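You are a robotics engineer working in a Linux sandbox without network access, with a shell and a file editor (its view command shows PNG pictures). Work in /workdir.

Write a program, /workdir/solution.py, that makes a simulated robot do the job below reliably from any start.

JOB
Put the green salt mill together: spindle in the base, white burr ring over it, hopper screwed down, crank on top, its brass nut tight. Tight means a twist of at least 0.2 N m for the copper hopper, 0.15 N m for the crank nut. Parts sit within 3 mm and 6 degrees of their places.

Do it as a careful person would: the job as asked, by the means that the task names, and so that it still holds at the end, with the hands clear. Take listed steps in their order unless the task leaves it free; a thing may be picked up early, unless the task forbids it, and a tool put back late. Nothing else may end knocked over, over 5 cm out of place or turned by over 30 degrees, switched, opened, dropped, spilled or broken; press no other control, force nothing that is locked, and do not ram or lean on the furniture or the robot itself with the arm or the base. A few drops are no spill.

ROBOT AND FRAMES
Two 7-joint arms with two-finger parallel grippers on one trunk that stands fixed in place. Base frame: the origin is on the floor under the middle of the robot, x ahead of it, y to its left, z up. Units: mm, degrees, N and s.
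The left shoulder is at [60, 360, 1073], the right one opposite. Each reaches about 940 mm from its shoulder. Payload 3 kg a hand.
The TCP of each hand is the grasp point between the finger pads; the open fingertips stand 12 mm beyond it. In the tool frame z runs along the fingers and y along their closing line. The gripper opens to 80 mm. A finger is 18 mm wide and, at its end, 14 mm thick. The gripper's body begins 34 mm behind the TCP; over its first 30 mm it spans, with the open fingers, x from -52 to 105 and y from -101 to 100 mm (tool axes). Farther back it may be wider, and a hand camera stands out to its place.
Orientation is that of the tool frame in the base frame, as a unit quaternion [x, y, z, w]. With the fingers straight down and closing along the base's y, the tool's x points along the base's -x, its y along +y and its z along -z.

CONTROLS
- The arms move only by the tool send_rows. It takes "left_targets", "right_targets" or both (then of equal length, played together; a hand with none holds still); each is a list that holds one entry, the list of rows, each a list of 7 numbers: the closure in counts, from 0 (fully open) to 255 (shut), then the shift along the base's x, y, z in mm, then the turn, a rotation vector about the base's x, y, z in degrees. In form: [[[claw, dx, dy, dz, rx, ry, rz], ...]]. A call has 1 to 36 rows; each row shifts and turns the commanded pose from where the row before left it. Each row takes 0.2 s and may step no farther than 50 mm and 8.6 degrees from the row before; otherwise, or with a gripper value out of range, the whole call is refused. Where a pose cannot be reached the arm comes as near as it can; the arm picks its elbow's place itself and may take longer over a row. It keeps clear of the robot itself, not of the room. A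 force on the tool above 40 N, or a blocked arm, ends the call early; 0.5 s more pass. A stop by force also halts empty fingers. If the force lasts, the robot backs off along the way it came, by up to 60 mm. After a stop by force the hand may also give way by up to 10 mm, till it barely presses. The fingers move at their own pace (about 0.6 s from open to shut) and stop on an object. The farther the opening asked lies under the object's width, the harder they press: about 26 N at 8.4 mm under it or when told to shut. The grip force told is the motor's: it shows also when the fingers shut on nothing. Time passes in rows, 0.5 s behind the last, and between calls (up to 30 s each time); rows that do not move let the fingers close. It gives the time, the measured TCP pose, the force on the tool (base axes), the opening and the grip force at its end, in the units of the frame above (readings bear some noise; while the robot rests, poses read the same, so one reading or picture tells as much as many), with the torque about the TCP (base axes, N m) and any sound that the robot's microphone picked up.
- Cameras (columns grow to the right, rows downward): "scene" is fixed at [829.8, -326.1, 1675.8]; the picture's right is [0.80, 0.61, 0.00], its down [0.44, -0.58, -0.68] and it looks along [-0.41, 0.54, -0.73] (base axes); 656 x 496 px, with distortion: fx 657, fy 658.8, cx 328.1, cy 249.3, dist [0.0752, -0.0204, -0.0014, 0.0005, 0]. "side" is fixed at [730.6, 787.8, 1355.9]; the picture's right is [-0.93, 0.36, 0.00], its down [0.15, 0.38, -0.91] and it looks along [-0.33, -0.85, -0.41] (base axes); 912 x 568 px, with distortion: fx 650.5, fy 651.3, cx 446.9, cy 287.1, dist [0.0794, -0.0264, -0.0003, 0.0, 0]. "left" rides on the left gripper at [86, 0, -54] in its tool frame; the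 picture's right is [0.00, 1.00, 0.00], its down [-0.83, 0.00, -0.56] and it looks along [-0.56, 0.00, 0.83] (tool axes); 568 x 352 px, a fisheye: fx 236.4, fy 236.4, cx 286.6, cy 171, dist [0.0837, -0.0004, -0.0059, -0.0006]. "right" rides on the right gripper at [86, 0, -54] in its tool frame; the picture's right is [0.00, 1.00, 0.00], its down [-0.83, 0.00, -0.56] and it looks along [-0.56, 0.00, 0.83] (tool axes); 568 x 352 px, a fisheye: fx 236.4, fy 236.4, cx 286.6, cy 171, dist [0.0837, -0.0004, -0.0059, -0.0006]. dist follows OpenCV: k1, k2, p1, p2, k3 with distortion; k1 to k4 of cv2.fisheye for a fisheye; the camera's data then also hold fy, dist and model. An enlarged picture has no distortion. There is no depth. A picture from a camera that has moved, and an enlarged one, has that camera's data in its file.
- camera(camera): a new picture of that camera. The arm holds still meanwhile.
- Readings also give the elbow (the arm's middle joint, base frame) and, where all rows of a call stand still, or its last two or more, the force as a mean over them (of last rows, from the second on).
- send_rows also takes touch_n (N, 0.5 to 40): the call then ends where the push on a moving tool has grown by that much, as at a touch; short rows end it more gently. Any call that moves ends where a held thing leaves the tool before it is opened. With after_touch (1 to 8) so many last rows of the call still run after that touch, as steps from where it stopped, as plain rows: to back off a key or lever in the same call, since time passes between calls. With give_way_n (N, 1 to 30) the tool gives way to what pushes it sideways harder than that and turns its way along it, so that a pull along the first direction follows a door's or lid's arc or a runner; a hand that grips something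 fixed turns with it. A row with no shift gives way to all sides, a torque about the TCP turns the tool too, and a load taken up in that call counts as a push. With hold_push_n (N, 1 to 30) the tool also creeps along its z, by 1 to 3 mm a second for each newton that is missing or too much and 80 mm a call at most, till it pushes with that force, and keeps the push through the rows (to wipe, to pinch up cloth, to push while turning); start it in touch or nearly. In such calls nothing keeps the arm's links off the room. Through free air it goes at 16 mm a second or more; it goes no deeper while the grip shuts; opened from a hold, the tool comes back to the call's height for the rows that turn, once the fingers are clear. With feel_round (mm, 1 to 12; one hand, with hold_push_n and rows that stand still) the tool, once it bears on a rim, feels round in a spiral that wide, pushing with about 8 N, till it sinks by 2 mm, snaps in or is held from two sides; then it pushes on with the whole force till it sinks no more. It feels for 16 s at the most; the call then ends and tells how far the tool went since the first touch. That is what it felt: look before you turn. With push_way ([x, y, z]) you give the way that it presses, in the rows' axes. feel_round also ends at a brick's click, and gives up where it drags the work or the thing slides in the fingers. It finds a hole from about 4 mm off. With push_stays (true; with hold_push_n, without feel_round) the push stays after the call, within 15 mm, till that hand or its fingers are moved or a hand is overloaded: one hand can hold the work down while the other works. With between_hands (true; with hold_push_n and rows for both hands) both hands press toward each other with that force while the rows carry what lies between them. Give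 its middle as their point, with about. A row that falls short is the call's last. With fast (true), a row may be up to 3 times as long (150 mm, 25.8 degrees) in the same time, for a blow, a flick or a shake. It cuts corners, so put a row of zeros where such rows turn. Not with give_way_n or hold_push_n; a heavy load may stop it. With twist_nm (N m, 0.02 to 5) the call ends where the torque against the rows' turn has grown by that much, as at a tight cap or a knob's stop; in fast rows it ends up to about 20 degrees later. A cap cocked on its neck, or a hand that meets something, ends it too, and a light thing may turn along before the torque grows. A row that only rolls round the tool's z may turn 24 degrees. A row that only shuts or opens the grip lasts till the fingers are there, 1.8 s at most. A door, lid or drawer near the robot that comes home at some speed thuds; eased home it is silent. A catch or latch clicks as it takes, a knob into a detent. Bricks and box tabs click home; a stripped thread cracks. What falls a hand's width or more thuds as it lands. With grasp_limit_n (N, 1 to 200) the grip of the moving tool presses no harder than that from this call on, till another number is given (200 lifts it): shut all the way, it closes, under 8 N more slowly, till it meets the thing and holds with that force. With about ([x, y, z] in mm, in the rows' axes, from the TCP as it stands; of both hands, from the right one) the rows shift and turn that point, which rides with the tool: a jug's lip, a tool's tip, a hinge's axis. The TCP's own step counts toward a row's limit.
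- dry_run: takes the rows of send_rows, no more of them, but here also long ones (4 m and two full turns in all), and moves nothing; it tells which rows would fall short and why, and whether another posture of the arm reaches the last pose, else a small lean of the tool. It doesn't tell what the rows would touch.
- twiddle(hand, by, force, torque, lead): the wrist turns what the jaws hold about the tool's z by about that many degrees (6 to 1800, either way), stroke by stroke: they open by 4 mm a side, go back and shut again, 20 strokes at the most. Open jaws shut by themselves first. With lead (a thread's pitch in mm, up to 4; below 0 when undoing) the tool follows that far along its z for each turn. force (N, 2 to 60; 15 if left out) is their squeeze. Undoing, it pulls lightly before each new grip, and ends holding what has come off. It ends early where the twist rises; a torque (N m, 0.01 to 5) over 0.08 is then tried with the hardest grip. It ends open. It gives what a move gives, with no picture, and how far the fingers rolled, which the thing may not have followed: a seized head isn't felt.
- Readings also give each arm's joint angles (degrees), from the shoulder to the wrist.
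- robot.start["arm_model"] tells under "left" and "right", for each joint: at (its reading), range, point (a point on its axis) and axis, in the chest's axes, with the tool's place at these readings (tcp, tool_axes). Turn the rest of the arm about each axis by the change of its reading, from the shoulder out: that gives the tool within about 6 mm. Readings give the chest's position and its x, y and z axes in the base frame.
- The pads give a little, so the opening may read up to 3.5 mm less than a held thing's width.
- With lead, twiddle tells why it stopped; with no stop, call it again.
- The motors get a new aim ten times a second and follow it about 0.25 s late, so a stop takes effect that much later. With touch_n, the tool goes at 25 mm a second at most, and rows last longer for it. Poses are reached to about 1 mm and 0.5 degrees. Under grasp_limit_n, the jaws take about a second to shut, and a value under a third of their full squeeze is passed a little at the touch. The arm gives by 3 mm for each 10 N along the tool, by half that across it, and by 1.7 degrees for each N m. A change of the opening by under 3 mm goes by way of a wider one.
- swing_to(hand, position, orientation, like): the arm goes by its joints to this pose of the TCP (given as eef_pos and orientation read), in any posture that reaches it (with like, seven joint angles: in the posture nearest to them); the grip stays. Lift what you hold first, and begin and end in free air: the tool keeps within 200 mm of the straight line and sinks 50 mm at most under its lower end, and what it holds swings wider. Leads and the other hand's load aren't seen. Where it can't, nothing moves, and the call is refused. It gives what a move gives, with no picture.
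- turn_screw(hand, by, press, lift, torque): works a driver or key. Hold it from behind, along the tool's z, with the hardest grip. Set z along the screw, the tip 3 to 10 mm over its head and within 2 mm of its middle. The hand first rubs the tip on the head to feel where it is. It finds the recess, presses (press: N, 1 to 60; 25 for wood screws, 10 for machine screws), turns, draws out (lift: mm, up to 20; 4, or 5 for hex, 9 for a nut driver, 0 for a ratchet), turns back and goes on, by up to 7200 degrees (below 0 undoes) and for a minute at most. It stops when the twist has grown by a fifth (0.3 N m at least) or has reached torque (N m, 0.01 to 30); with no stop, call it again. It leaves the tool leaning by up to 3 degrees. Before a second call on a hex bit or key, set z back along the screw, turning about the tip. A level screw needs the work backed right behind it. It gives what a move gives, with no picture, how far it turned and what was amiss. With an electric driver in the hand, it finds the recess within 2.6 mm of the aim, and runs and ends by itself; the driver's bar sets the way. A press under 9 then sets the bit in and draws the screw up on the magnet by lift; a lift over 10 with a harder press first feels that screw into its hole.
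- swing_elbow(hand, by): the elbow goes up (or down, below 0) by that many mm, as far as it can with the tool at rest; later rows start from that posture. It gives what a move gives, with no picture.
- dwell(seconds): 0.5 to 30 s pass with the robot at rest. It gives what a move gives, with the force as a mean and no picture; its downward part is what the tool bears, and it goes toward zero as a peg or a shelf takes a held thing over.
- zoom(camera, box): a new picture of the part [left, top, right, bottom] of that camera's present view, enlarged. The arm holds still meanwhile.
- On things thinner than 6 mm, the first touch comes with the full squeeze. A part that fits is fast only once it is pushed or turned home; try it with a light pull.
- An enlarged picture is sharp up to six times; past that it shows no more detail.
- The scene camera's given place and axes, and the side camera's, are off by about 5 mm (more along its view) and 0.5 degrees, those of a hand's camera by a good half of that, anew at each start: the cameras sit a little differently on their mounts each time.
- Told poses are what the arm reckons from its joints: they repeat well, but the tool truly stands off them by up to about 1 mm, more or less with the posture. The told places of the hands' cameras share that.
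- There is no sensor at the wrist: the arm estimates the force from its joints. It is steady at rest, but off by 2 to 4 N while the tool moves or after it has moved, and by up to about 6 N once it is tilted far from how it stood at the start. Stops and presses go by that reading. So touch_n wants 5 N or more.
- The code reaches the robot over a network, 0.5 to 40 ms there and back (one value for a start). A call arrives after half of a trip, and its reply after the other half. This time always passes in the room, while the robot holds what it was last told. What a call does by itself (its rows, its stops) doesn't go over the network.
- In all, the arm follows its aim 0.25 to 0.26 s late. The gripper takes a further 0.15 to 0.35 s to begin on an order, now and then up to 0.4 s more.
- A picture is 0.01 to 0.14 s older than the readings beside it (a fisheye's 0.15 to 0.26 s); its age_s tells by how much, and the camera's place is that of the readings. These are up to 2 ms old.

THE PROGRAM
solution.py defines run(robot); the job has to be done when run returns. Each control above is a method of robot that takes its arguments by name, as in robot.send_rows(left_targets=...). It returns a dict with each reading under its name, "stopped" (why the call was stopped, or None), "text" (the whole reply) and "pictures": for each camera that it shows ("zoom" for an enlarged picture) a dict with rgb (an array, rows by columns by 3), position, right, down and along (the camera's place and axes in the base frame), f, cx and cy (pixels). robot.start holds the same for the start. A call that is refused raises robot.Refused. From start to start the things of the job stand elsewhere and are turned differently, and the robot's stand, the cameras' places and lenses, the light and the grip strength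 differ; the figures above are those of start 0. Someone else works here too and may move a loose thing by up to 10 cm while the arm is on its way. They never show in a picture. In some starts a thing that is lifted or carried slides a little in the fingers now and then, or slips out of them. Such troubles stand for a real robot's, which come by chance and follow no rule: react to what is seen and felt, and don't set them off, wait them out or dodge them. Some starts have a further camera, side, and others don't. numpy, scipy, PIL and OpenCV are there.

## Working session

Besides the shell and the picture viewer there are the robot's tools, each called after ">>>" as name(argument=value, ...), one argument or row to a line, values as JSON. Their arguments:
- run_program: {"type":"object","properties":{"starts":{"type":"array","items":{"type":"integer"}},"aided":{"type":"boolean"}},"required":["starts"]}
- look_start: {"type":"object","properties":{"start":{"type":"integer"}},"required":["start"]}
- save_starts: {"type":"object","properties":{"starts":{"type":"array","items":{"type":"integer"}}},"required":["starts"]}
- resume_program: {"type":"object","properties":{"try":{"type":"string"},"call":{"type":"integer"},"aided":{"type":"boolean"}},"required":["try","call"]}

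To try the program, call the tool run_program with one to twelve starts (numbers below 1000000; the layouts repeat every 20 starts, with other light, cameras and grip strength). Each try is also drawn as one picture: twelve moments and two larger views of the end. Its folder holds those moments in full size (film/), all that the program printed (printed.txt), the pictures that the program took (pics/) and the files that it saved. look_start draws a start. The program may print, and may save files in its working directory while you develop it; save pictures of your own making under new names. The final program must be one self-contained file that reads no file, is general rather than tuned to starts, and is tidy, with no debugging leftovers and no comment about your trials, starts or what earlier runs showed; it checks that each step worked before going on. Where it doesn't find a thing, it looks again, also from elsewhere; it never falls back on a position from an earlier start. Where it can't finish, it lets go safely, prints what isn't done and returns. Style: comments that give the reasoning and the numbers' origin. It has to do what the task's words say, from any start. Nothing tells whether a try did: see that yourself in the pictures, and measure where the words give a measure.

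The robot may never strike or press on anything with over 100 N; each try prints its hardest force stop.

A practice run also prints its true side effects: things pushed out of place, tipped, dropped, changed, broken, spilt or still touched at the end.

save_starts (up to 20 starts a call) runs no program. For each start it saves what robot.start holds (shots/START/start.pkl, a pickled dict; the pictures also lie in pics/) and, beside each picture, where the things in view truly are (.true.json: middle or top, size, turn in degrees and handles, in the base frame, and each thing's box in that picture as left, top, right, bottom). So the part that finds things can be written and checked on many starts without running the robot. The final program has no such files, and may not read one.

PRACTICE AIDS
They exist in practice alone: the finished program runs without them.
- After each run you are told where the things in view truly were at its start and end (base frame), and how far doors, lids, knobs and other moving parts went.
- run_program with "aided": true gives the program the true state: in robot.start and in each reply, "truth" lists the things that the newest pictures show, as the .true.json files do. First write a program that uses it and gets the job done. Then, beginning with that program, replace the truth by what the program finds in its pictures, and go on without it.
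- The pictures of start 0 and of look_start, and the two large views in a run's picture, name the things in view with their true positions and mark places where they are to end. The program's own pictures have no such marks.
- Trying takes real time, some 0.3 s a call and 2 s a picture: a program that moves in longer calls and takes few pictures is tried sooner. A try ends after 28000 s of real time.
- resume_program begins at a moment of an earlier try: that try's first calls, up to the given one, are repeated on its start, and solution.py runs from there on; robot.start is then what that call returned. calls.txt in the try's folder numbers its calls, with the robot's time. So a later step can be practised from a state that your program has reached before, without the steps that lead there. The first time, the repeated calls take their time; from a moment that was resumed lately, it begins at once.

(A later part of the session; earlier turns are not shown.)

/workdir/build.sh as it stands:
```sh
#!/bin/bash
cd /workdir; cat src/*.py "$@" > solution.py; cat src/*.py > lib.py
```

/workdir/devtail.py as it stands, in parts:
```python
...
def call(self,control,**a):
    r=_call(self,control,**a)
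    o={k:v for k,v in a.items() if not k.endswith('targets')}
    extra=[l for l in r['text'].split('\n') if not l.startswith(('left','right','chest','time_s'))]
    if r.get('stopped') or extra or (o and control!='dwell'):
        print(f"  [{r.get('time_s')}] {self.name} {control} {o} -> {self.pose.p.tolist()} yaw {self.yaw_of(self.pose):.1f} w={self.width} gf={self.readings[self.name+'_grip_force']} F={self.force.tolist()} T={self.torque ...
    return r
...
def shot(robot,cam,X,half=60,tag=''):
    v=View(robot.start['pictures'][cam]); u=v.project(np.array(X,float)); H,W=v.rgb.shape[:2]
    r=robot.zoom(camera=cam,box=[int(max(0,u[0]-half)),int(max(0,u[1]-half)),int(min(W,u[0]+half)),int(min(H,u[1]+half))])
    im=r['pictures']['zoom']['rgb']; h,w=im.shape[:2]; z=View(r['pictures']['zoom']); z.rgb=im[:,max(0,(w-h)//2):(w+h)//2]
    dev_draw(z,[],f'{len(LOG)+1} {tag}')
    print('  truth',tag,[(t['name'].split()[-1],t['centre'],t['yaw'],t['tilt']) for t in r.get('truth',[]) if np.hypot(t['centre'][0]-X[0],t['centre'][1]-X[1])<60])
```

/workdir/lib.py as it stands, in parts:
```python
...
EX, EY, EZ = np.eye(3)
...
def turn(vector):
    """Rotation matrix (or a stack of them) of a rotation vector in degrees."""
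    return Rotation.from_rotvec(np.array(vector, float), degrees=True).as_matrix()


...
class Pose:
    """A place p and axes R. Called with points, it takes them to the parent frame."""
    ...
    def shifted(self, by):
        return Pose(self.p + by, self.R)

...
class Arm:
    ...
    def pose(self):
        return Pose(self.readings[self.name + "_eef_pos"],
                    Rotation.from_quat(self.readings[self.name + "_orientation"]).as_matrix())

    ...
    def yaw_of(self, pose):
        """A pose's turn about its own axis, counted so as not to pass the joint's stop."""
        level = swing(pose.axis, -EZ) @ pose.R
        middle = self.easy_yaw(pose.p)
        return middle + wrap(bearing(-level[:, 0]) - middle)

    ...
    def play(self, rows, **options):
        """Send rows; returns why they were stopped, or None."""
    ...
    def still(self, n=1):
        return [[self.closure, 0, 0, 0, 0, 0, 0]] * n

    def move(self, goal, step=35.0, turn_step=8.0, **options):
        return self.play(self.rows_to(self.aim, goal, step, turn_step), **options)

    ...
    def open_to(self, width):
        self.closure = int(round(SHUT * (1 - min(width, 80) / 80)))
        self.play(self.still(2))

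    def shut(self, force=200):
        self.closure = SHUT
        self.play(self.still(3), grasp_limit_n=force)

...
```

```bash
cd /workdir && for f in devtail.py e1.py dev.py fits.py t1.py; do echo "=== $f"; cat $f; done; ls runs
```

```text
=== devtail.py

# ======================= dev hooks =======================
import pickle, builtins
LOG=[]
def dev_draw(view,items,tag=''):
    im=(255*(view.rgb/255)**.7).astype(np.uint8)
    for (shape,pose),col in zip(items,[(255,0,0),(0,255,255),(255,0,255),(255,255,0)]*3):
        P,_=view.edges_of(shape,pose)
        for u in view.project(pose(P)): cv2.circle(im,tuple(np.round(u*16).astype(int).tolist()),12,col,-1,cv2.LINE_AA,4)
    cv2.putText(im,tag,(4,im.shape[0]-8),0,.55,(255,0,0),1)
    LOG.append(tag); cv2.imwrite(f'fit_{len(LOG):03d}.jpg',im[...,::-1])
def nm(shape):
    return next((k for k,v in globals().items() if v is shape),'?')
def ps(p): return f"{np.round(p.p,2).tolist()} ax{np.round(np.degrees(np.arcsin(np.clip(p.axis[:2],-1,1))),1).tolist()} yaw{bearing(p.R[:,0]):.1f}"
_fit=fit
def fit(shape,guess,views,*a,**k):
    p,s=_fit(shape,guess,views,*a,**k)
    print(f'  fit#{len(LOG)+1} {nm(shape)} {ps(p)} s={s:.2f} moved {np.round(p.p-guess.p,1).tolist()}')
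    dev_draw(views[-1],[(shape,p)],f'{len(LOG)+1} {nm(shape)} {s:.2f}'); return p,s
_call=Arm.call
def call(self,control,**a):
    r=_call(self,control,**a)
    o={k:v for k,v in a.items() if not k.endswith('targets')}
    extra=[l for l in r['text'].split('\n') if not l.startswith(('left','right','chest','time_s'))]
    if r.get('stopped') or extra or (o and control!='dwell'):
        print(f"  [{r.get('time_s')}] {self.name} {control} {o} -> {self.pose.p.tolist()} yaw {self.yaw_of(self.pose):.1f} w={self.width} gf={self.readings[self.name+'_grip_force']} F={self.force.tolist()} T={self.torque.tolist()} | {' / '.join(extra)[:420]}")
    return r
Arm.call=call
def shot(robot,cam,X,half=60,tag=''):
    v=View(robot.start['pictures'][cam]); u=v.project(np.array(X,float)); H,W=v.rgb.shape[:2]
    r=robot.zoom(camera=cam,box=[int(max(0,u[0]-half)),int(max(0,u[1]-half)),int(min(W,u[0]+half)),int(min(H,u[1]+half))])
    im=r['pictures']['zoom']['rgb']; h,w=im.shape[:2]; z=View(r['pictures']['zoom']); z.rgb=im[:,max(0,(w-h)//2):(w+h)//2]
    dev_draw(z,[],f'{len(LOG)+1} {tag}')
    print('  truth',tag,[(t['name'].split()[-1],t['centre'],t['yaw'],t['tilt']) for t in r.get('truth',[]) if np.hypot(t['centre'][0]-X[0],t['centre'][1]-X[1])<60])
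=== e1.py
K0=Pose([-.86,.94,.81],turn([.2,-.12,-.17]).T)
def run(robot):
    rd=dict(robot.start); L=Arm(robot,'left',rd); Rr=Arm(robot,'right',rd); L.mount=L.mount@K0
    T={t['name'].split()[-1]:np.array([*t['centre'][:2],918.]) for t in robot.start['truth']}
    Rr.go(Pose([450,-420,1200],DOWN))
    out=[]
    for w in (80,50,20,0):
        L.open_to(w); v=L.look(L.pose.p,w/2+22); out.append((v.rgb,v.focal,v.centre,(v.tool.inverse()@v.camera).p,(v.tool.inverse()@v.camera).R,L.width))
    pickle.dump(out,open('pads.pkl','wb'))
    L.open_to(80)
    def at(p,z,yaw=0): return Pose([p[0],p[1],918+z],facing(yaw))
    def see(shape,p,zc,r,z):
        L.go(at(L.aim.p,230),at(p,230),at(p,z)); v=L.look(p+EZ*zc,r); return fit(shape,Pose(p),[v],shifts(4,4,2))[0]
    base=see(BASE,T['base'],45,60,140)
    sp=see(SPINDLE,T['spindle'],60,50,150)
    L.open_to(36); L.settle_at(at(sp.p,135)); L.move(at(sp.p,90),5); L.shut()
    L.go(at(sp.p,180),step=20)
    def inhand(shape,z,zc,r,yaw=0):
        g=Pose(L.pose.p-EZ*z,turn(EZ*yaw)); v=L.look(g.p+EZ*zc,r); c=L.pose.p
        p,s=fit(shape,g,[v],[Freedom(EX,1,c),Freedom(EY,3,c)]+shifts(2,.6,2)); h=v.tool.inverse()@p; print('in hand',ps(h)); return h
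    h=inhand(SPINDLE,90,45,45)
    goal=Pose(base.p+EZ*43)@Pose(R=np.eye(3))@h.inverse()
    L.go(at(base.p,180),goal.shifted(EZ*17)); L.settle_at(goal.shifted(EZ*17))
    shot(robot,'side',base.p+EZ*90,70,'spindle over')
    print(L.move(goal.shifted(-EZ*4),1,touch_n=6)); L.rest(); print('goal',goal.p,L.pose.p,L.force)
    L.open_to(40); L.go(at(base.p,230),step=15)
    shot(robot,'side',base.p+EZ*90,70,'spindle in')
    L.go(at(base.p,200)); v=L.look(base.p+EZ*105,55); v.blockers.append((BASE,base)); c=base.p+EZ*50
    fit(SPINDLE,Pose(base.p+EZ*43),[v],[Freedom(EX,4,c),Freedom(EY,4,c)]+shifts(0,0,3))
    ring=see(RING,T['ring'],11,32,110)
    L.open_to(60); L.settle_at(at(ring.p,45)); L.move(at(ring.p,24),5); L.shut(); L.go(at(ring.p,200),step=20)
    h=inhand(RING,24,11,32)
    goal=Pose(base.p+EZ*56)@h.inverse()
    L.go(at(base.p,200)); L.settle_at(goal.shifted(EZ*112))
    print(L.move(goal.shifted(EZ*47),4,touch_n=6)); L.rest()
    shot(robot,'side',base.p+EZ*90,70,'ring low')
    L.open_to(56); L.go(at(base.p,230),step=15)
    shot(robot,'side',base.p+EZ*90,70,'ring in')
    L.go(at(base.p,200)); v=L.look(base.p+EZ*70,40); v.blockers+=[(BASE,base),(SPINDLE,Pose(base.p+EZ*43))]
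    fit(RING,Pose(base.p+EZ*56),[v],shifts(1,1,8))
    hop=see(HOPPER,T['hopper'],45,48,150)
    L.open_to(80); L.settle_at(at(hop.p,95)); L.move(at(hop.p,64),5); L.shut(); L.go(at(hop.p,250),step=20)
    h=inhand(HOPPER,64,45,48)
    goal=Pose(base.p+EZ*59)@h.inverse()
    L.go(at(base.p,250),goal.shifted(EZ*45),step=15); L.settle_at(goal.shifted(EZ*45))
    shot(robot,'side',base.p+EZ*90,70,'hopper over')
    print(L.move(goal.shifted(EZ*0),1.5,touch_n=6)); L.rest(); print('goal',goal.p,L.pose.p,L.force)
    shot(robot,'side',base.p+EZ*90,70,'hopper on')
=== dev.py
from lib import *
import pickle
K0=Pose([-.86,.94,.81],turn([.2,-.12,-.17]).T)
def V0(z):
    v=View(z); v.camera=v.camera@K0; return v
def draw(view,items,tag='',gamma=.7):
    im=(255*(view.rgb/255)**gamma).astype(np.uint8)
    for (shape,pose),col in zip(items,[(255,0,0),(0,255,255),(255,0,255),(255,255,0),(0,255,0),(0,0,255),(255,128,0)]*3):
        P,_=view.edges_of(shape,pose)
        for u in view.project(pose(P)): cv2.circle(im,tuple(np.round(u*16).astype(int).tolist()),12,col,-1,cv2.LINE_AA,4)
    return dict(rgb=im,tag=tag)
def sheet(L,n,S=500,out='v/a.png'):
    ims=[]
    for i,z in enumerate(L):
        im=z['rgb'][...,::-1]; k=S/max(im.shape[:2]); im=cv2.resize(im,None,fx=k,fy=k,interpolation=cv2.INTER_AREA)
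        c=np.zeros((S,S,3),np.uint8); c[:im.shape[0],:im.shape[1]]=im[:S,:S]; cv2.putText(c,f"{i} {z.get('tag','')}",(4,18),0,.5,(0,0,255),1); ims.append(c)
    while len(ims)%n: ims.append(ims[0]*0)
    cv2.imwrite(out,np.vstack([np.hstack(ims[k:k+n]) for k in range(0,len(ims),n)]))
def tune(make,x0,views,pose_of,ws=(1,.7,.5,.4,.3,.3),sig=1.):
    """fit shape params: make(x)->Shape, pose_of(x,view)->Pose"""
    x=np.array(x0,float)
    for w in ws:
        A=[];B=[]
        for v in views:
            sh=make(x,v); po=pose_of(x,v); P,T=v.edges_of(sh,po); 
            if len(P)<3: continue
            P=po(P); n=v.normals(P,T@po.R.T); u=v.project(P); d,wt=v.nearest_edges(u,n,max(2,round(w*v.scale(P.mean(0)))))
            J=[]
            for e in np.eye(len(x)):
                s2=make(x+.05*e,v); p2=pose_of(x+.05*e,v); s2.bodies=[]; s2.boxes=[]; Q,_=s2.edges(p2,v.camera.p); Q=p2(Q)
                j=np.linalg.norm(P[:,None]-Q[None],axis=2).argmin(1); J.append(((v.project(Q[j])-u)*n).sum(1)/.05)
            A.append(np.array(J).T*np.sqrt(wt)[:,None]); B.append(d*np.sqrt(wt))
        A=np.vstack(A);B=np.hstack(B); m=np.zeros(len(x))
        for it in range(10):
            W=1/np.sqrt(1+(A@m-B)**2); m=np.linalg.lstsq(np.vstack([A*W[:,None],np.eye(len(x))/sig]),np.r_[B*W,(x0-x)/sig],rcond=None)[0]
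        x=x+m
    return x
=== fits.py
import sys,glob,cv2,numpy as np
d=sys.argv[1] if not sys.argv[1].startswith('-') else sorted(glob.glob('runs/*'))[int(sys.argv[1])]
if d.isdigit(): d=glob.glob(f'runs/{int(d):03d}_*')[0]
fs=sorted(glob.glob(d+'/fit_*.jpg')); ids=eval(sys.argv[2]) if len(sys.argv)>2 else range(1,len(fs)+1)
n=int(sys.argv[3]) if len(sys.argv)>3 else 4; S=int(sys.argv[4]) if len(sys.argv)>4 else 400
ims=[]
for i in ids:
    im=cv2.imread(fs[i-1] if i>0 else fs[i]); k=S/max(im.shape[:2]); im=cv2.resize(im,None,fx=k,fy=k,interpolation=cv2.INTER_AREA)
    c=np.zeros((S,S,3),np.uint8); c[:im.shape[0],:im.shape[1]]=im[:S,:S]; ims.append(c)
while len(ims)%n: ims.append(ims[0]*0)
cv2.imwrite('v/a.png',np.vstack([np.hstack(ims[k:k+n]) for k in range(0,len(ims),n)])); print(d,len(fs))
=== t1.py
from dev import *
G=pickle.load(open('geo.pkl','rb')); out=[]
vs=[V0(z) for z in G if z['tag']=='crank']
def mk(x,v=None):
    r,h,af,aw,at,L,kr,kz0,kz1,end,ht=x[3:]
    return Shape(bodies=[(0,[(4,0),(r,0),(r,h),(4,h)]),(L,[(0,4),(6.5,4),(7,12),(kr,19),(kr,32),(6,37.5),(0,38)])],rims=[(0,r,0),(0,r,h)],flanks=[(0,r,0,r,h),(L,kr,kz0,kr,kz1)],
      lines=hexagon(af,h,ht)+[((10,s*aw,z),(end,s*aw,z)) for s in(-1,1) for z in(0,at)]+[((end,-aw,z),(end,aw,z)) for z in(0,at)],boxes=[((8,-aw+.3,.3),(end-.3,aw-.3,at-.3))])
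x0=np.array([435.3,216,-89,11,10,8.4,6.5,4,78,11.5,20,31,85,0])
po=lambda x,v=None:Pose([x[0],x[1],918],turn(EZ*x[2]))
p,s=fit(mk(x0),po(x0),vs,[Freedom(EZ,5,po(x0).p)]+shifts(5,5)); print(p.p,bearing(p.R[:,0]),s); x0[:2]=p.p[:2]; x0[2]=bearing(p.R[:,0])
x=tune(mk,x0,vs,po,ws=(1.5,1.5,1,.7,.5,.4,.3)); print(np.round(x,2),match(mk(x),po(x),vs))
out+=[draw(v,[(mk(x),po(x))],gamma=.5) for v in vs[:3]]
vs=[V0(G[i]) for i in (28,30,32,34)]
def mk(x,v=None):
    af,z0,z1,af2,z2=x[3:]
    hx=hexagon(af,z0)
    return Shape(bodies=[(0,[(0,0),(6,0),(6,97.6),(4.1,97.6),(4.1,106),(2.9,107),(2.9,115.6),(2,116.7),(0,116.7)])],rims=[(0,6,97.6),(0,2,116.7)],lines=hx+hexagon(af,z1)+hexagon(af2,z2)+[(a,a+EZ*(z1-z0)) for a,_ in hx])
x0=np.array([493.7,262.75,-29,8,97.6,106.3,6.5,107.2])
p,s=fit(mk(x0),po(x0),vs,[Freedom(EZ,30,po(x0).p)]+shifts(1,1),step=.25); print(p.p,bearing(p.R[:,0]),s); x0[2]=bearing(p.R[:,0])
x=tune(mk,x0,vs,po,ws=(.6,.5,.4,.3,.3)); print(np.round(x,2),match(mk(x),po(x),vs))
out+=[draw(v,[(mk(x),po(x))],gamma=1.5) for v in vs[:3]]
L=pickle.load(open('runs/005_start0/log.pkl','rb'))[28:31]; vs=[]
for z in L:
    v=V0(z); v.tool=Pose(z['tcp'],Rotation.from_quat(z['quat']).as_matrix()); v.w=z['width']; vs.append(v); print((v.tool.inverse()@v.camera).p)
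def mk(x,v):
    t,t2,a,z0,z1,z2,y0,t3=x; ls=[]
    for s in(-1,1):
        f=lambda X,Y,Z:(X,y0+s*(v.w/2+Y),Z)
        ls+=[(f(a,t,z0),f(a,t2,z1)),(f(a,t,z0),f(-9,t3,z2)),(f(a,1,z1),f(a,t2,z1)),(f(-9,1,z2),f(-9,t3,z2)),(f(a,1,z0),f(a,t,z0))]
    return Shape(lines=ls)
x0=np.array([8,7.6,9,-7,9,-7,0,7.5])
x=tune(mk,x0,vs,lambda x,v:v.tool,ws=(2.5,2,1.5,1,.6,.5,.4,.3,.3)); print(np.round(x,2),[match(mk(x,v),v.tool,[v]) for v in vs])
out+=[draw(v,[(mk(x,v),v.tool)],gamma=.5) for v in vs]
sheet(out,3,568)
002_start0
003_start17
004_start0
005_start0
006_start0
007_start0
008_start0
009_start0
010_start0
```

```bash
cd /workdir && tail -8 runs/010_start0/calls.txt | cut -c1-250; tail -30 runs/010_start0/printed.txt | cut -c1-400; ls runs/010_start0; cat exp_lib.py | head -50
```

```text
96 136.1 s send_rows
97 137.4 s dwell
98 138.5 s send_rows
99 139.8 s dwell
100 139.8 s zoom
101 145.7 s send_rows
102 147.0 s dwell
103 147.0 s zoom
  fit#1 BASE [526.41, 154.52, 917.73] ax[0.0, 0.0] yaw0.0 s=0.85 moved [-0.6, 0.5, -0.3]
  fit#2 SPINDLE [493.6, 262.78, 917.96] ax[0.0, 0.0] yaw0.0 s=0.69 moved [-0.4, 0.8, -0.0]
  [33.8] left send_rows {'grasp_limit_n': 200} -> [494.1, 262.5, 1008.4] yaw -0.0 w=11.8 gf=25.4 F=[-1.0, 0.1, 1.3] T=[0.04, 0.12, 0.28] | 
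  fit#3 SPINDLE [492.68, 263.05, 1008.79] ax[-0.9, 0.1] yaw0.0 s=0.73 moved [-0.6, 0.1, 0.8]
in hand [0.59, 0.16, 89.11] ax[0.9, 0.0] yaw180.0
  truth spindle over [('base', [527.0, 154.0, 953.0], -92.0, 0), ('spindle', [528.0, 154.0, 1035.0], -29.0, 1)]
  [55.0] left send_rows {'touch_n': 6} -> [528.7, 154.1, 1050.6] yaw 0.0 w=11.5 gf=26.0 F=[0.0, -1.9, 1.5] T=[0.29, 0.29, 0.16] | stopped in row 20 (left hand): the force on the tool changed by as much as was asked; the commanded pose now lies on the row's line, as far along as the tool got
stopped in row 20 (left hand): the force on the tool changed by as much as was asked; the commanded pose now lies on the row's line, as far along as the tool got
goal [ 528.42939189  154.28901    1049.81955319] [ 528.7  154.1 1050.6] [-0.1 -1.6  1.7]
  truth spindle in [('base', [527.0, 154.0, 953.0], -92.0, 0), ('spindle', [527.0, 154.0, 1018.0], -29.0, 0)]
  fit#6 SPINDLE [526.48, 154.53, 961.43] ax[-0.5, -0.0] yaw0.0 s=0.71 moved [0.1, 0.0, 0.7]
  fit#7 RING [513.56, 5.37, 918.09] ax[0.0, 0.0] yaw0.0 s=0.91 moved [-0.4, 0.4, 0.1]
  [80.6] left send_rows {'grasp_limit_n': 200} -> [514.3, 4.9, 945.8] yaw 0.1 w=38.8 gf=25.8 F=[-2.8, 0.5, 9.2] T=[0.04, -0.46, 0.11] | 
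  fit#8 RING [512.01, 6.31, 1089.85] ax[1.3, -0.1] yaw0.0 s=0.83 moved [-1.1, 0.3, -4.0]
in hand [1.22, 0.21, 27.85] ax[-1.6, 0.1] yaw179.9
  [101.6] left send_rows {'touch_n': 6} -> [526.6, 154.1, 1048.8] yaw -0.1 w=38.5 gf=24.6 F=[-1.5, -0.9, 0.7] T=[0.1, -0.05, 0.11] | 
None
  truth ring low [('base', [527.0, 154.0, 953.0], -92.0, 0), ('spindle', [527.0, 154.0, 1018.0], -29.0, 0), ('ring', [527.0, 154.0, 1032.0], 72.0, 0)]
  truth ring in [('base', [527.0, 154.0, 953.0], -92.0, 0), ('spindle', [527.0, 154.0, 1018.0], -29.0, 0), ('ring', [527.0, 154.0, 985.0], 72.0, 0)]
  fit#11 RING [526.16, 154.59, 974.2] ax[0.0, 0.0] yaw0.0 s=0.94 moved [-0.3, 0.1, 0.5]
  fit#12 HOPPER [588.74, 10.65, 917.94] ax[0.0, 0.0] yaw0.0 s=0.87 moved [-0.3, -0.3, -0.1]
  [127.1] left send_rows {'grasp_limit_n': 200} -> [588.9, 10.6, 983.0] yaw 0.1 w=55.0 gf=26.1 F=[-0.6, -0.8, 1.2] T=[-0.14, -0.04, 0.22] | 
  fit#13 HOPPER [588.92, 10.47, 1103.26] ax[0.0, 0.1] yaw0.0 s=0.90 moved [-0.2, 0.3, -0.9]
in hand [0.31, 0.09, 65.04] ax[-0.2, 0.1] yaw-179.9
  truth hopper over [('base', [527.0, 154.0, 953.0], -92.0, 0), ('spindle', [527.0, 154.0, 1018.0], -29.0, 0), ('ring', [527.0, 154.0, 985.0], 72.0, 0), ('hopper', [527.0, 154.0, 1059.0], 10.0, 0)]
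  [145.7] left send_rows {'touch_n': 6} -> [526.4, 154.3, 1049.1] yaw 0.1 w=55.0 gf=25.1 F=[-1.1, -0.4, -1.8] T=[0.12, 0.12, 0.14] | stopped in row 26 (left hand): the force on the tool changed by as much as was asked; the commanded pose now lies on the row's line, as far along as the tool got
stopped in row 26 (left hand): the force on the tool changed by as much as was asked; the commanded pose now lies on the row's line, as far along as the tool got
goal [ 526.53443354  154.2771339  1041.77329203] [ 526.4  154.3 1049.1] [-1.5 -0.4 -1.8]
  truth hopper on [('base', [527.0, 154.0, 953.0], -92.0, 0), ('spindle', [527.0, 154.0, 1018.0], -29.0, 0), ('ring', [527.0, 154.0, 985.0], 72.0, 0), ('hopper', [527.0, 154.0, 1021.0], 11.0, 0)]
calls.txt
film
film.png
fit_001.jpg
fit_002.jpg
fit_003.jpg
fit_004.jpg
fit_005.jpg
fit_006.jpg
fit_007.jpg
fit_008.jpg
fit_009.jpg
fit_010.jpg
fit_011.jpg
fit_012.jpg
fit_013.jpg
fit_014.jpg
fit_015.jpg
pads.pkl
pics
printed.txt
solution.py
import numpy as np, cv2, pickle
from scipy.spatial.transform import Rotation as Rot
DOWN=np.diag([-1.,1,-1])
def proj(p,X):
    d=np.asarray(X,float)-p['position']
    c=np.array([d@p['right'],d@p['down'],d@p['along']])
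    K=np.array([[p['f'],0,p['cx']],[0,p.get('fy',p['f']),p['cy']],[0,0,1.]])
    if p.get('model')=='fisheye':
        return cv2.fisheye.projectPoints(c.reshape(1,1,3),np.zeros(3),np.zeros(3),K,np.array(p['dist']))[0].ravel()
    return cv2.projectPoints(c.reshape(1,1,3),np.zeros(3),np.zeros(3),K,np.array(p.get('dist',np.zeros(5))))[0].ravel()
def ori(yaw,tilt=0):
    return Rot.from_euler('z',yaw,degrees=True).as_matrix()@DOWN@Rot.from_euler('y',-tilt,degrees=True).as_matrix()
class B:
    def __init__(s,robot):
        s.r=robot; s.cur=robot.start; s.g={'left':0,'right':0}; s.log=[]
    def pose(s,h): return np.array(s.cur[h+'_eef_pos']),Rot.from_quat(s.cur[h+'_orientation']).as_matrix()
    def rows(s,h,rows,**k):
        s.cur=s.r.send_rows(**{h+'_targets':[[[float(v) for v in r] for r in rows]]},**k); return s.cur
    def go(s,h,p,R=None,step=40,**kw):
        p0,R0=s.pose(h); R=R0 if R is None else R
        d=np.array(p)-p0; w=Rot.from_matrix(R@R0.T).as_rotvec(degrees=True)
        k=int(max(1,np.ceil(np.linalg.norm(d)/step),np.ceil(np.linalg.norm(w)/8)))
        rows=[[s.g[h],*(d/k),*(w/k)]]*k+[[s.g[h],0,0,0,0,0,0]]
        for i in range(0,len(rows),36):
            s.rows(h,rows[i:i+36],**kw)
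            if s.cur['stopped']: print('STOP',s.cur['stopped']); break
        p1,R1=s.pose(h)
        print('go',h,np.round(p,1),'err',np.round(p1-p,1),np.round(Rot.from_matrix(R1@R.T).as_rotvec(degrees=True),2),'F',s.cur[h+'_wrist_force'],s.cur[h+'_ft_torque'],s.cur[h+'_joint angles'])
    def grip(s,h,g,**k):
        s.g[h]=g; s.rows(h,[[g,0,0,0,0,0,0]]*2,**k); print('grip',s.cur[h+'_width'],s.cur[h+'_grip_force'],s.cur['stopped'])
    def zoom(s,h,X,rad,tag=''):
        p=dict(s.r.start['pictures'][h])
        s.cur=s.r.dwell(seconds=1.0)
        if h in s.g:
            p0,R0=np.array(s.r.start[h+'_eef_pos']),Rot.from_quat(s.r.start[h+'_orientation']).as_matrix()
            p1,R1=s.pose(h); D=R1@R0.T
            p['position']=p1+D@(p['position']-p0)
            for k in('right','down','along'): p[k]=D@p[k]
        u=proj(p,X); hh=rad*p['f']/np.linalg.norm(np.array(X)-p['position'])
        H,W=p['rgb'].shape[:2]
        box=[int(max(0,u[0]-hh)),int(max(0,u[1]-hh)),int(min(W,u[0]+hh)),int(min(H,u[1]+hh))]
        try: r=s.r.zoom(camera=h,box=box)
        except s.r.Refused as e:
            print('refused',box,e); return
        z=dict(r['pictures']['zoom']); z['tag']=tag; z['cam']=h
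        if h in s.g: z['tcp']=s.cur[h+'_eef_pos']; z['quat']=s.cur[h+'_orientation']; z['width']=s.cur[h+'_width']; z['q']=s.cur[h+'_joint angles']
        s.log.append(z); return z
    def save(s): pickle.dump(s.log,open('log.pkl','wb'))
```

```bash
cd /workdir && cat >> devtail.py <<'EOF'
K0=Pose([-.86,.94,.81],turn([.2,-.12,-.17]).T)
def boot(robot):
    """after a resume: rebuild a full robot.start"""
    st=dict(robot.start); print('start keys',[k for k in st if not k.startswith(('left_','right_'))])
    st.update(robot.dwell(seconds=0.5)); pics={}
    for c in ('left','right','scene','side'):
        try: pics[c]=robot.camera(camera=c)['pictures'][c]
        except robot.Refused: pass
    st['pictures']=pics
    if 'arm_model' not in st: st['arm_model']={'left':{'point':[[60,360,0]]},'right':{'point':[[60,-360,0]]}}
    robot.start=st
    rd=dict(st); A=[Arm(robot,n,rd) for n in('left','right')]
    for a in A:
        a.closure=255 if rd[a.name+'_grip_force']>3 else int(round(255*(1-a.width/80)))
    return A
EOF
cat > e2.py <<'EOF'
def run(robot):
    L,Rr=boot(robot); L.mount=L.mount@K0
    B=np.array([526.4,154.5,918])
    for k in range(4):
        r=L.call('twiddle',hand='left',by=360,force=15,torque=0.3,lead=2.5)
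        print(r['text'])
        shot(robot,'side',B+EZ*90,70,'twiddle')
        if 'stop' in r['text']: break
EOF
./build.sh devtail.py e2.py
```

```text
(no output)
```

>>> resume_program(
  try="010_start0",
  call=102,
  aided=true,
)

```text
start 0: the program ran to its end; ended at 251 s after 13 calls; force stops 0; side effects: none; picture: runs/011_start0/film.png
truly, at the start (base frame, mm): salt mill base middle [527.0, 154.0, 953.0], turned -92.0 degrees; burr spindle middle [494.0, 262.0, 976.0], turned -29.0 degrees; burr ring middle [514.0, 5.0, 929.0], turned 69.0 degrees; mill crank middle [436.0, 176.0, 937.0], turned -89.0 degrees; copper hopper middle [589.0, 11.0, 955.0], turned 10.0 degrees; crank nut middle [603.0, 340.0, 926.0], turned -10.0 degrees; spindle block middle [597.0, 275.0, 928.0], turned -90.0 degrees
truly, at the end (base frame, mm): salt mill base middle [527.0, 155.0, 953.0], turned -100.0 degrees; burr spindle middle [527.0, 155.0, 1018.0], turned -39.0 degrees; mill crank middle [436.0, 176.0, 937.0], turned -89.0 degrees; copper hopper middle [527.0, 155.0, 1015.0], turned -66.0 degrees; crank nut middle [603.0, 340.0, 926.0], turned -10.0 degrees; spindle block middle [597.0, 275.0, 928.0], turned -90.0 degrees; end drawer middle [625.0, 178.0, 770.0], slid to 0.0 (shut 0.0, open 400.0); dinner plate middle [795.0, 130.0, 930.0], turned -90.0 degrees; cooling rack middle [805.0, 490.0, 927.0], turned -90.0 degrees
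truly, parts that move: end drawer slides from 0 (shut) to 400 (open) mm: 0 at the start, 0 to 0 on the way, 0 at the end
4.0, 1017.0], 11.0, 0)]
  [225.5] left twiddle {'hand': 'left', 'by': 360, 'force': 15, 'torque': 0.3, 'lead': 2.5} -> [527.0, 154.3, 1043.0] yaw -180.2 w=70.0 gf=0.2 F=[-1.1, -0.8, 0.4] T=[0.07, 0.16, 0.16] | fingers rolled: 360.0 / strokes: 3
time_s: 225.5
left_eef_pos: [527.0, 154.3, 1043.0]
left_orientation: [1.0, -0.002, -0.004, 0.0]
left_wrist_force: [-1.1, -0.8, 0.4]
left_mean force: [-1.26, -0.85, 0.4]
left_ft_torque: [0.07, 0.16, 0.16]
left_width: 70.0
left_grip_force: 0.2
left_joint angles: [17.8, -4.4, 5.8, 128.0, 0.8, 56.7, -157.1]
left_elbow: [112.0, 334.0, 1394.0]
right_eef_pos: [450.0, -419.5, 1200.0]
right_orientation: [0.0, 1.0, 0.0, 0.0]
right_wrist_force: [0.9, 0.0, -0.6]
right_mean force: [0.85, 0.06, -0.79]
right_ft_torque: [0.35, 0.34, -0.02]
right_width: 80.0
right_grip_force: 0.3
right_joint angles: [4.0, -30.4, -10.0, 129.2, -5.1, 80.8, -3.8]
right_elbow: [-29.0, -381.0, 1386.9]
chest position: [0.0, -0.1, 1073.2]
chest axes: [[1.0, 0.0, 0.0], [0.0, 1.0, 0.0], [0.0, 0.0, 1.0]]
fingers rolled: 360.0
strokes: 3
  truth twiddle [('base', [527.0, 154.0, 953.0], -92.0, 0), ('spindle', [527.0, 154.0, 1018.0], -29.0, 0), ('hopper', [527.0, 154.0, 1015.0], 11.0, 0)]
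  [250.5] left twiddle {'hand': 'left', 'by': 360, 'force': 15, 'torque': 0.3, 'lead': 2.5} -> [527.4, 155.3, 1043.4] yaw -25.7 w=69.8 gf=0.1 F=[-1.5, -0.3, 0.1] T=[0.07, 0.13, 0.28] | fingers rolled: 66.0 / strokes: 3 / stopped: the twist at the wrist rose to the torque asked for
time_s: 250.5
left_eef_pos: [527.4, 155.3, 1043.4]
left_orientation: [0.222, 0.975, 0.0, -0.001]
left_wrist_force: [-1.5, -0.3, 0.1]
left_mean force: [-1.16, -0.42, 0.0]
left_ft_torque: [0.07, 0.13, 0.28]
left_width: 69.8
left_grip_force: 0.1
left_joint angles: [12.1, -4.7, 11.4, 128.2, 1.1, 56.5, -2.7]
left_elbow: [110.0, 333.0, 1395.1]
right_eef_pos: [450.0, -419.5, 1200.0]
right_orientation: [0.0, 1.0, 0.0, 0.0]
right_wrist_force: [0.4, 0.4, 1.5]
right_mean force: [0.34, 0.47, 1.45]
right_ft_torque: [0.15, 0.22, 0.06]
right_width: 80.0
right_grip_force: 0.0
right_joint angles: [4.0, -30.4, -10.0, 129.2, -5.1, 80.8, -3.8]
right_elbow: [-29.0, -381.0, 1386.9]
chest position: [0.0, -0.1, 1073.2]
chest axes: [[1.0, 0.0, 0.0], [0.0, 1.0, 0.0], [0.0, 0.0, 1.0]]
fingers rolled: 66.0
strokes: 3
stopped: the twist at the wrist rose to the torque asked for
  truth twiddle [('base', [527.0, 155.0, 953.0], -100.0, 0), ('spindle', [527.0, 155.0, 1018.0], -39.0, 0), ('hopper', [527.0, 155.0, 1015.0], -66.0, 0)]
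```

```bash
cd /workdir && grep -v -E '^(left_|right_|chest|time_s)' runs/011_start0/printed.txt | cut -c1-400; python3 fits.py -1
```

```text
start keys ['stopped', 'text', 'time_s', 'chest position', 'chest axes', 'truth', 'pictures', 'arm_model']
  [167.5] left twiddle {'hand': 'left', 'by': 360, 'force': 15, 'torque': 0.3, 'lead': 2.5} -> [526.9, 154.4, 1047.3] yaw -180.0 w=70.0 gf=0.1 F=[-0.3, -0.9, 0.4] T=[0.04, 0.07, 0.09] | fingers rolled: 360.0 / strokes: 3
fingers rolled: 360.0
strokes: 3
  truth twiddle [('base', [527.0, 154.0, 953.0], -92.0, 0), ('spindle', [527.0, 154.0, 1018.0], -29.0, 0), ('hopper', [527.0, 154.0, 1019.0], 11.0, 0)]
  [196.8] left twiddle {'hand': 'left', 'by': 360, 'force': 15, 'torque': 0.3, 'lead': 2.5} -> [526.8, 154.4, 1045.1] yaw -180.5 w=70.0 gf=0.0 F=[-1.8, -0.8, 0.0] T=[0.1, -0.03, 0.13] | fingers rolled: 360.0 / strokes: 3
fingers rolled: 360.0
strokes: 3
  truth twiddle [('base', [527.0, 154.0, 953.0], -92.0, 0), ('spindle', [527.0, 154.0, 1018.0], -29.0, 0), ('hopper', [527.0, 154.0, 1017.0], 11.0, 0)]
  [225.5] left twiddle {'hand': 'left', 'by': 360, 'force': 15, 'torque': 0.3, 'lead': 2.5} -> [527.0, 154.3, 1043.0] yaw -180.2 w=70.0 gf=0.2 F=[-1.1, -0.8, 0.4] T=[0.07, 0.16, 0.16] | fingers rolled: 360.0 / strokes: 3
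fingers rolled: 360.0
strokes: 3
  truth twiddle [('base', [527.0, 154.0, 953.0], -92.0, 0), ('spindle', [527.0, 154.0, 1018.0], -29.0, 0), ('hopper', [527.0, 154.0, 1015.0], 11.0, 0)]
  [250.5] left twiddle {'hand': 'left', 'by': 360, 'force': 15, 'torque': 0.3, 'lead': 2.5} -> [527.4, 155.3, 1043.4] yaw -25.7 w=69.8 gf=0.1 F=[-1.5, -0.3, 0.1] T=[0.07, 0.13, 0.28] | fingers rolled: 66.0 / strokes: 3 / stopped: the twist at the wrist rose to the torque asked for
fingers rolled: 66.0
strokes: 3
stopped: the twist at the wrist rose to the torque asked for
  truth twiddle [('base', [527.0, 155.0, 953.0], -100.0, 0), ('spindle', [527.0, 155.0, 1018.0], -39.0, 0), ('hopper', [527.0, 155.0, 1015.0], -66.0, 0)]
runs/011_start0 4
```

View /workdir/v/a.png

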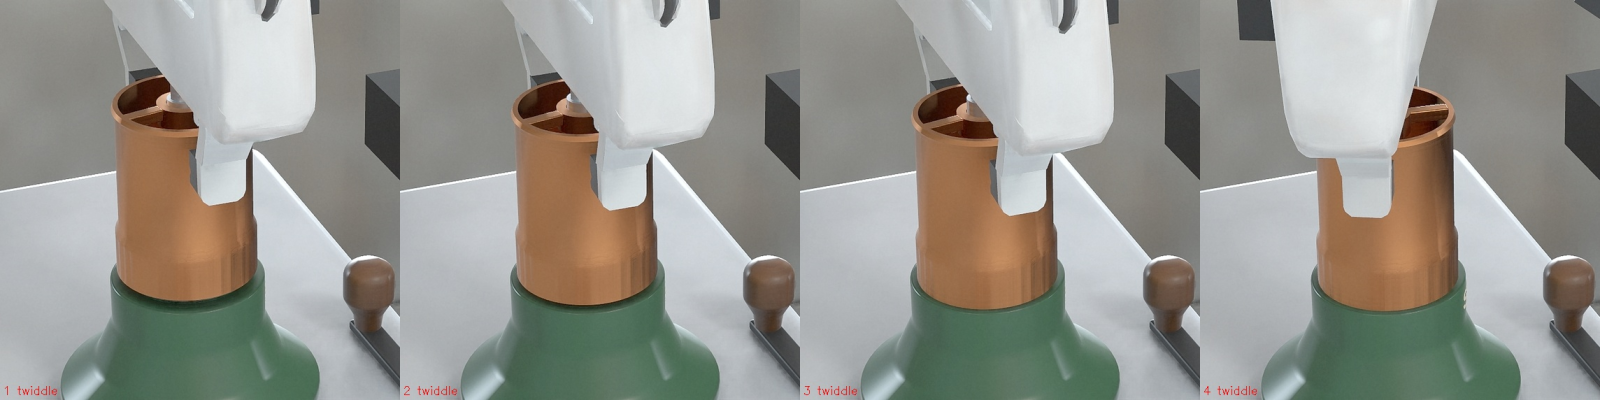

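```bash
cd /workdir && tail -4 runs/011_start0/calls.txt; cat > e3.py <<'EOF'
def tr(r): return [(t['name'].split()[-1],t['centre'],t['yaw']) for t in r.get('truth',[]) if t['name'].split()[-1] in('base','hopper','spindle')]
def run(robot):
    L,Rr=boot(robot); L.mount=L.mount@K0
    B=np.array([526.4,154.5,918])
    def roll(d,n,**k):
        L.play([[L.closure,0,0,0,0,0,-d]]*n,**k)
        print('roll',d*n,'yaw %.1f'%L.yaw_of(L.pose),'T',L.torque,'F',L.force,'z',L.pose.p[2])
    print('open rolls')
    for k in range(4): roll(3,1)
    for k in range(4): roll(-3,1)
    for k in range(3): roll(-8,3)
    for k in range(3): roll(3,1)
    L.shut(); print('shut rolls')
    for k in range(10): roll(2,1)
    shot(robot,'side',B+EZ*90,70,'a')
    L.move(L.aim.shifted(EZ*10),2); r=L.call('dwell',seconds=2); print('lifted',r['left_mean force'])
    L.move(L.aim.shifted(-EZ*10),2); r=L.call('dwell',seconds=2); print('down',r['left_mean force'])
    L.play(L.still(6),hold_push_n=20)
    for k in range(10): roll(2,1,hold_push_n=20)
    shot(robot,'side',B+EZ*90,70,'b')
    L.open_to(70); r=L.call('dwell',seconds=2); print('open',r['left_mean force'],L.torque)
EOF
./build.sh devtail.py e3.py
```

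```text
112 225.5 s twiddle
113 225.5 s zoom
114 250.5 s twiddle
115 250.6 s zoom
```

>>> resume_program(
  try="011_start0",
  call=114,
  aided=true,
)

```text
start 0: the program ran to its end; ended at 294 s after 49 calls; force stops 0; side effects: sm spindle is still touched; picture: runs/012_start0/film.png
truly, at the start (base frame, mm): salt mill base middle [527.0, 154.0, 953.0], turned -92.0 degrees; burr spindle middle [494.0, 262.0, 976.0], turned -29.0 degrees; burr ring middle [514.0, 5.0, 929.0], turned 69.0 degrees; mill crank middle [436.0, 176.0, 937.0], turned -89.0 degrees; copper hopper middle [589.0, 11.0, 955.0], turned 10.0 degrees; crank nut middle [603.0, 340.0, 926.0], turned -10.0 degrees; spindle block middle [597.0, 275.0, 928.0], turned -90.0 degrees
truly, at the end (base frame, mm): salt mill base middle [527.0, 155.0, 953.0], turned -113.0 degrees; burr spindle middle [528.0, 155.0, 1018.0], turned -56.0 degrees; mill crank middle [436.0, 176.0, 937.0], turned -89.0 degrees; copper hopper middle [527.0, 155.0, 1015.0], turned -83.0 degrees; crank nut middle [603.0, 340.0, 926.0], turned -10.0 degrees; spindle block middle [597.0, 275.0, 928.0], turned -90.0 degrees; end drawer middle [625.0, 178.0, 770.0], slid to 0.0 (shut 0.0, open 400.0); dinner plate middle [795.0, 130.0, 930.0], turned -90.0 degrees; cooling rack middle [805.0, 490.0, 927.0], turned -90.0 degrees
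truly, parts that move: end drawer slides from 0 (shut) to 400 (open) mm: 0 at the start, 0 to 0 on the way, 0 at the end
0, 0), ('spindle', [527.0, 155.0, 1018.0], -50.0, 0), ('hopper', [526.0, 155.0, 1015.0], -81.0, 0)]
lifted [-0.98, -0.43, -21.27]
down [-5.09, 1.43, -5.18]
  [282.0] left send_rows {'hold_push_n': 20} -> [527.8, 155.0, 1043.3] yaw 17.4 w=55.0 gf=25.6 F=[-7.4, 3.9, 19.6] T=[0.2, 0.16, 0.29] | 
  [282.7] left send_rows {'hold_push_n': 20} -> [528.1, 155.3, 1042.8] yaw 16.6 w=55.2 gf=25.6 F=[-8.4, 2.4, 17.9] T=[0.28, 0.02, 0.94] | 
roll 2 yaw 16.6 T [0.28 0.02 0.94] F [-8.4  2.4 17.9] z 1042.8
  [283.4] left send_rows {'hold_push_n': 20} -> [528.9, 155.5, 1043.0] yaw 14.7 w=55.5 gf=26.3 F=[-7.9, 2.8, 19.5] T=[0.35, 0.01, 1.09] | 
roll 2 yaw 14.7 T [0.35 0.01 1.09] F [-7.9  2.8 19.5] z 1043.0
  [284.1] left send_rows {'hold_push_n': 20} -> [529.1, 155.5, 1043.0] yaw 12.4 w=55.5 gf=26.1 F=[-7.1, 3.5, 21.7] T=[0.42, 0.18, 0.79] | 
roll 2 yaw 12.4 T [0.42 0.18 0.79] F [-7.1  3.5 21.7] z 1043.0
  [284.9] left send_rows {'hold_push_n': 20} -> [529.6, 155.9, 1043.0] yaw 10.8 w=55.8 gf=26.2 F=[-4.0, 3.5, 18.9] T=[0.44, 0.12, 1.02] | 
roll 2 yaw 10.8 T [0.44 0.12 1.02] F [-4.   3.5 18.9] z 1043.0
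  [285.6] left send_rows {'hold_push_n': 20} -> [530.6, 155.6, 1043.0] yaw 8.7 w=56.0 gf=25.9 F=[-1.3, 3.2, 19.4] T=[0.2, -0.03, 1.11] | 
roll 2 yaw 8.7 T [ 0.2  -0.03  1.11] F [-1.3  3.2 19.4] z 1043.0
  [286.3] left send_rows {'hold_push_n': 20} -> [530.6, 155.4, 1043.0] yaw 6.7 w=56.0 gf=26.0 F=[-1.5, 2.8, 21.0] T=[0.44, 0.27, 0.89] | 
roll 2 yaw 6.7 T [0.44 0.27 0.89] F [-1.5  2.8 21. ] z 1043.0
  [287.0] left send_rows {'hold_push_n': 20} -> [530.6, 155.3, 1043.0] yaw 4.5 w=55.8 gf=26.0 F=[0.2, 3.1, 18.3] T=[0.39, 0.11, 0.89] | 
roll 2 yaw 4.5 T [0.39 0.11 0.89] F [ 0.2  3.1 18.3] z 1043.0
  [287.7] left send_rows {'hold_push_n': 20} -> [530.6, 155.2, 1043.0] yaw 2.3 w=55.8 gf=25.9 F=[-1.0, 3.0, 20.5] T=[0.39, 0.0, 0.72] | 
roll 2 yaw 2.3 T [0.39 0.   0.72] F [-1.   3.  20.5] z 1043.0
  [288.5] left send_rows {'hold_push_n': 20} -> [530.6, 154.9, 1042.8] yaw 0.2 w=55.5 gf=25.7 F=[-2.4, 3.8, 21.1] T=[0.25, -0.11, 0.58] | 
roll 2 yaw 0.2 T [ 0.25 -0.11  0.58] F [-2.4  3.8 21.1] z 1042.8
  [289.3] left send_rows {'hold_push_n': 20} -> [530.7, 154.8, 1042.7] yaw -1.8 w=55.2 gf=25.7 F=[-1.2, 4.6, 20.8] T=[0.13, 0.21, 0.55] | 
roll 2 yaw -1.8 T [0.13 0.21 0.55] F [-1.2  4.6 20.8] z 1042.7
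  truth b [('base', [527.0, 155.0, 953.0], -113.0, 0), ('spindle', [528.0, 155.0, 1018.0], -56.0, 0), ('hopper', [527.0, 155.0, 1015.0], -83.0, 0)]
open [-0.64, -0.59, 0.78] [0.06 0.01 0.17]
```

```bash
cd /workdir && cat runs/012_start0/printed.txt | cut -c1-330
```

```text
start keys ['stopped', 'text', 'time_s', 'chest position', 'chest axes', 'fingers rolled', 'strokes', 'truth', 'pictures', 'arm_model']
open rolls
roll 3 yaw -28.7 T [-0.08  0.22  0.11] F [-0.3 -0.1 -0.1] z 1043.4
roll 3 yaw -31.9 T [0.14 0.11 0.21] F [-0.5 -0.6 -0.2] z 1043.4
roll 3 yaw -34.9 T [0.18 0.02 0.11] F [-0.8 -0.7  0.3] z 1043.4
roll 3 yaw -37.8 T [0.3  0.08 0.14] F [-1.1 -1.7 -0.6] z 1043.4
roll -3 yaw -34.9 T [0.14 0.   0.1 ] F [-1.6 -0.4  0. ] z 1043.4
roll -3 yaw -31.8 T [0.15 0.   0.15] F [-1.8 -0.5  0.4] z 1043.5
roll -3 yaw -29.0 T [0.11 0.02 0.1 ] F [-2.  -0.4  0. ] z 1043.5
roll -3 yaw -25.7 T [0.06 0.02 0.14] F [-1.4 -1.6 -0.3] z 1043.5
roll -24 yaw -1.4 T [0.1  0.06 0.14] F [-1.2  0.1  0.1] z 1043.5
roll -24 yaw 22.4 T [ 0.12 -0.25  0.15] F [-1.8 -0.2 -0.2] z 1043.5
roll -24 yaw 46.4 T [-0.01  0.17  0.21] F [-0.6 -0.1  0.6] z 1043.5
roll 3 yaw 43.1 T [0.07 0.06 0.24] F [-1.1  0.   0.7] z 1043.5
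roll 3 yaw 40.2 T [ 0.12 -0.08  0.27] F [-1.4 -1.   0.3] z 1043.5
roll 3 yaw 37.2 T [0.15 0.16 0.34] F [-1.  -0.2 -0.2] z 1043.6
  [265.0] left send_rows {'grasp_limit_n': 200} -> [526.9, 155.5, 1043.5] yaw 37.2 w=55.2 gf=26.0 F=[0.4, -0.7, -0.1] T=[0.38, 0.66, 0.36] | 
shut rolls
roll 2 yaw 35.4 T [0.24 0.18 0.46] F [-1.8  0.3  1.5] z 1043.5
roll 2 yaw 33.1 T [ 0.05 -0.1   0.52] F [-2.5  0.9  0. ] z 1043.5
roll 2 yaw 31.8 T [ 0.14 -0.03  0.73] F [-0.7  0.2  0.6] z 1043.5
roll 2 yaw 30.0 T [ 0.19 -0.08  0.59] F [-0.7 -0.4  0. ] z 1043.5
roll 2 yaw 28.1 T [ 0.09 -0.12  0.78] F [-1.4  0.1  0.1] z 1043.5
roll 2 yaw 26.2 T [0.23 0.01 0.84] F [-1.  -0.5  0. ] z 1043.5
roll 2 yaw 24.1 T [0.04 0.16 0.67] F [-1.   0.4  0.5] z 1043.4
roll 2 yaw 21.9 T [ 0.07 -0.09  0.6 ] F [-3.6  1.6  0.1] z 1043.4
roll 2 yaw 20.1 T [0.2  0.03 0.64] F [-0.7 -0.9  0.3] z 1043.4
roll 2 yaw 18.2 T [ 0.25 -0.03  0.63] F [-0.4 -0.9  0.2] z 1043.3
  truth a [('base', [526.0, 155.0, 953.0], -111.0, 0), ('spindle', [527.0, 155.0, 1018.0], -50.0, 0), ('hopper', [526.0, 155.0, 1015.0], -81.0, 0)]
lifted [-0.98, -0.43, -21.27]
down [-5.09, 1.43, -5.18]
  [282.0] left send_rows {'hold_push_n': 20} -> [527.8, 155.0, 1043.3] yaw 17.4 w=55.0 gf=25.6 F=[-7.4, 3.9, 19.6] T=[0.2, 0.16, 0.29] | 
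  [282.7] left send_rows {'hold_push_n': 20} -> [528.1, 155.3, 1042.8] yaw 16.6 w=55.2 gf=25.6 F=[-8.4, 2.4, 17.9] T=[0.28, 0.02, 0.94] | 
roll 2 yaw 16.6 T [0.28 0.02 0.94] F [-8.4  2.4 17.9] z 1042.8
  [283.4] left send_rows {'hold_push_n': 20} -> [528.9, 155.5, 1043.0] yaw 14.7 w=55.5 gf=26.3 F=[-7.9, 2.8, 19.5] T=[0.35, 0.01, 1.09] | 
roll 2 yaw 14.7 T [0.35 0.01 1.09] F [-7.9  2.8 19.5] z 1043.0
  [284.1] left send_rows {'hold_push_n': 20} -> [529.1, 155.5, 1043.0] yaw 12.4 w=55.5 gf=26.1 F=[-7.1, 3.5, 21.7] T=[0.42, 0.18, 0.79] | 
roll 2 yaw 12.4 T [0.42 0.18 0.79] F [-7.1  3.5 21.7] z 1043.0
  [284.9] left send_rows {'hold_push_n': 20} -> [529.6, 155.9, 1043.0] yaw 10.8 w=55.8 gf=26.2 F=[-4.0, 3.5, 18.9] T=[0.44, 0.12, 1.02] | 
roll 2 yaw 10.8 T [0.44 0.12 1.02] F [-4.   3.5 18.9] z 1043.0
  [285.6] left send_rows {'hold_push_n': 20} -> [530.6, 155.6, 1043.0] yaw 8.7 w=56.0 gf=25.9 F=[-1.3, 3.2, 19.4] T=[0.2, -0.03, 1.11] | 
roll 2 yaw 8.7 T [ 0.2  -0.03  1.11] F [-1.3  3.2 19.4] z 1043.0
  [286.3] left send_rows {'hold_push_n': 20} -> [530.6, 155.4, 1043.0] yaw 6.7 w=56.0 gf=26.0 F=[-1.5, 2.8, 21.0] T=[0.44, 0.27, 0.89] | 
roll 2 yaw 6.7 T [0.44 0.27 0.89] F [-1.5  2.8 21. ] z 1043.0
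  [287.0] left send_rows {'hold_push_n': 20} -> [530.6, 155.3, 1043.0] yaw 4.5 w=55.8 gf=26.0 F=[0.2, 3.1, 18.3] T=[0.39, 0.11, 0.89] | 
roll 2 yaw 4.5 T [0.39 0.11 0.89] F [ 0.2  3.1 18.3] z 1043.0
  [287.7] left send_rows {'hold_push_n': 20} -> [530.6, 155.2, 1043.0] yaw 2.3 w=55.8 gf=25.9 F=[-1.0, 3.0, 20.5] T=[0.39, 0.0, 0.72] | 
roll 2 yaw 2.3 T [0.39 0.   0.72] F [-1.   3.  20.5] z 1043.0
  [288.5] left send_rows {'hold_push_n': 20} -> [530.6, 154.9, 1042.8] yaw 0.2 w=55.5 gf=25.7 F=[-2.4, 3.8, 21.1] T=[0.25, -0.11, 0.58] | 
roll 2 yaw 0.2 T [ 0.25 -0.11  0.58] F [-2.4  3.8 21.1] z 1042.8
  [289.3] left send_rows {'hold_push_n': 20} -> [530.7, 154.8, 1042.7] yaw -1.8 w=55.2 gf=25.7 F=[-1.2, 4.6, 20.8] T=[0.13, 0.21, 0.55] | 
roll 2 yaw -1.8 T [0.13 0.21 0.55] F [-1.2  4.6 20.8] z 1042.7
  truth b [('base', [527.0, 155.0, 953.0], -113.0, 0), ('spindle', [528.0, 155.0, 1018.0], -56.0, 0), ('hopper', [527.0, 155.0, 1015.0], -83.0, 0)]
open [-0.64, -0.59, 0.78] [0.06 0.01 0.17]
```

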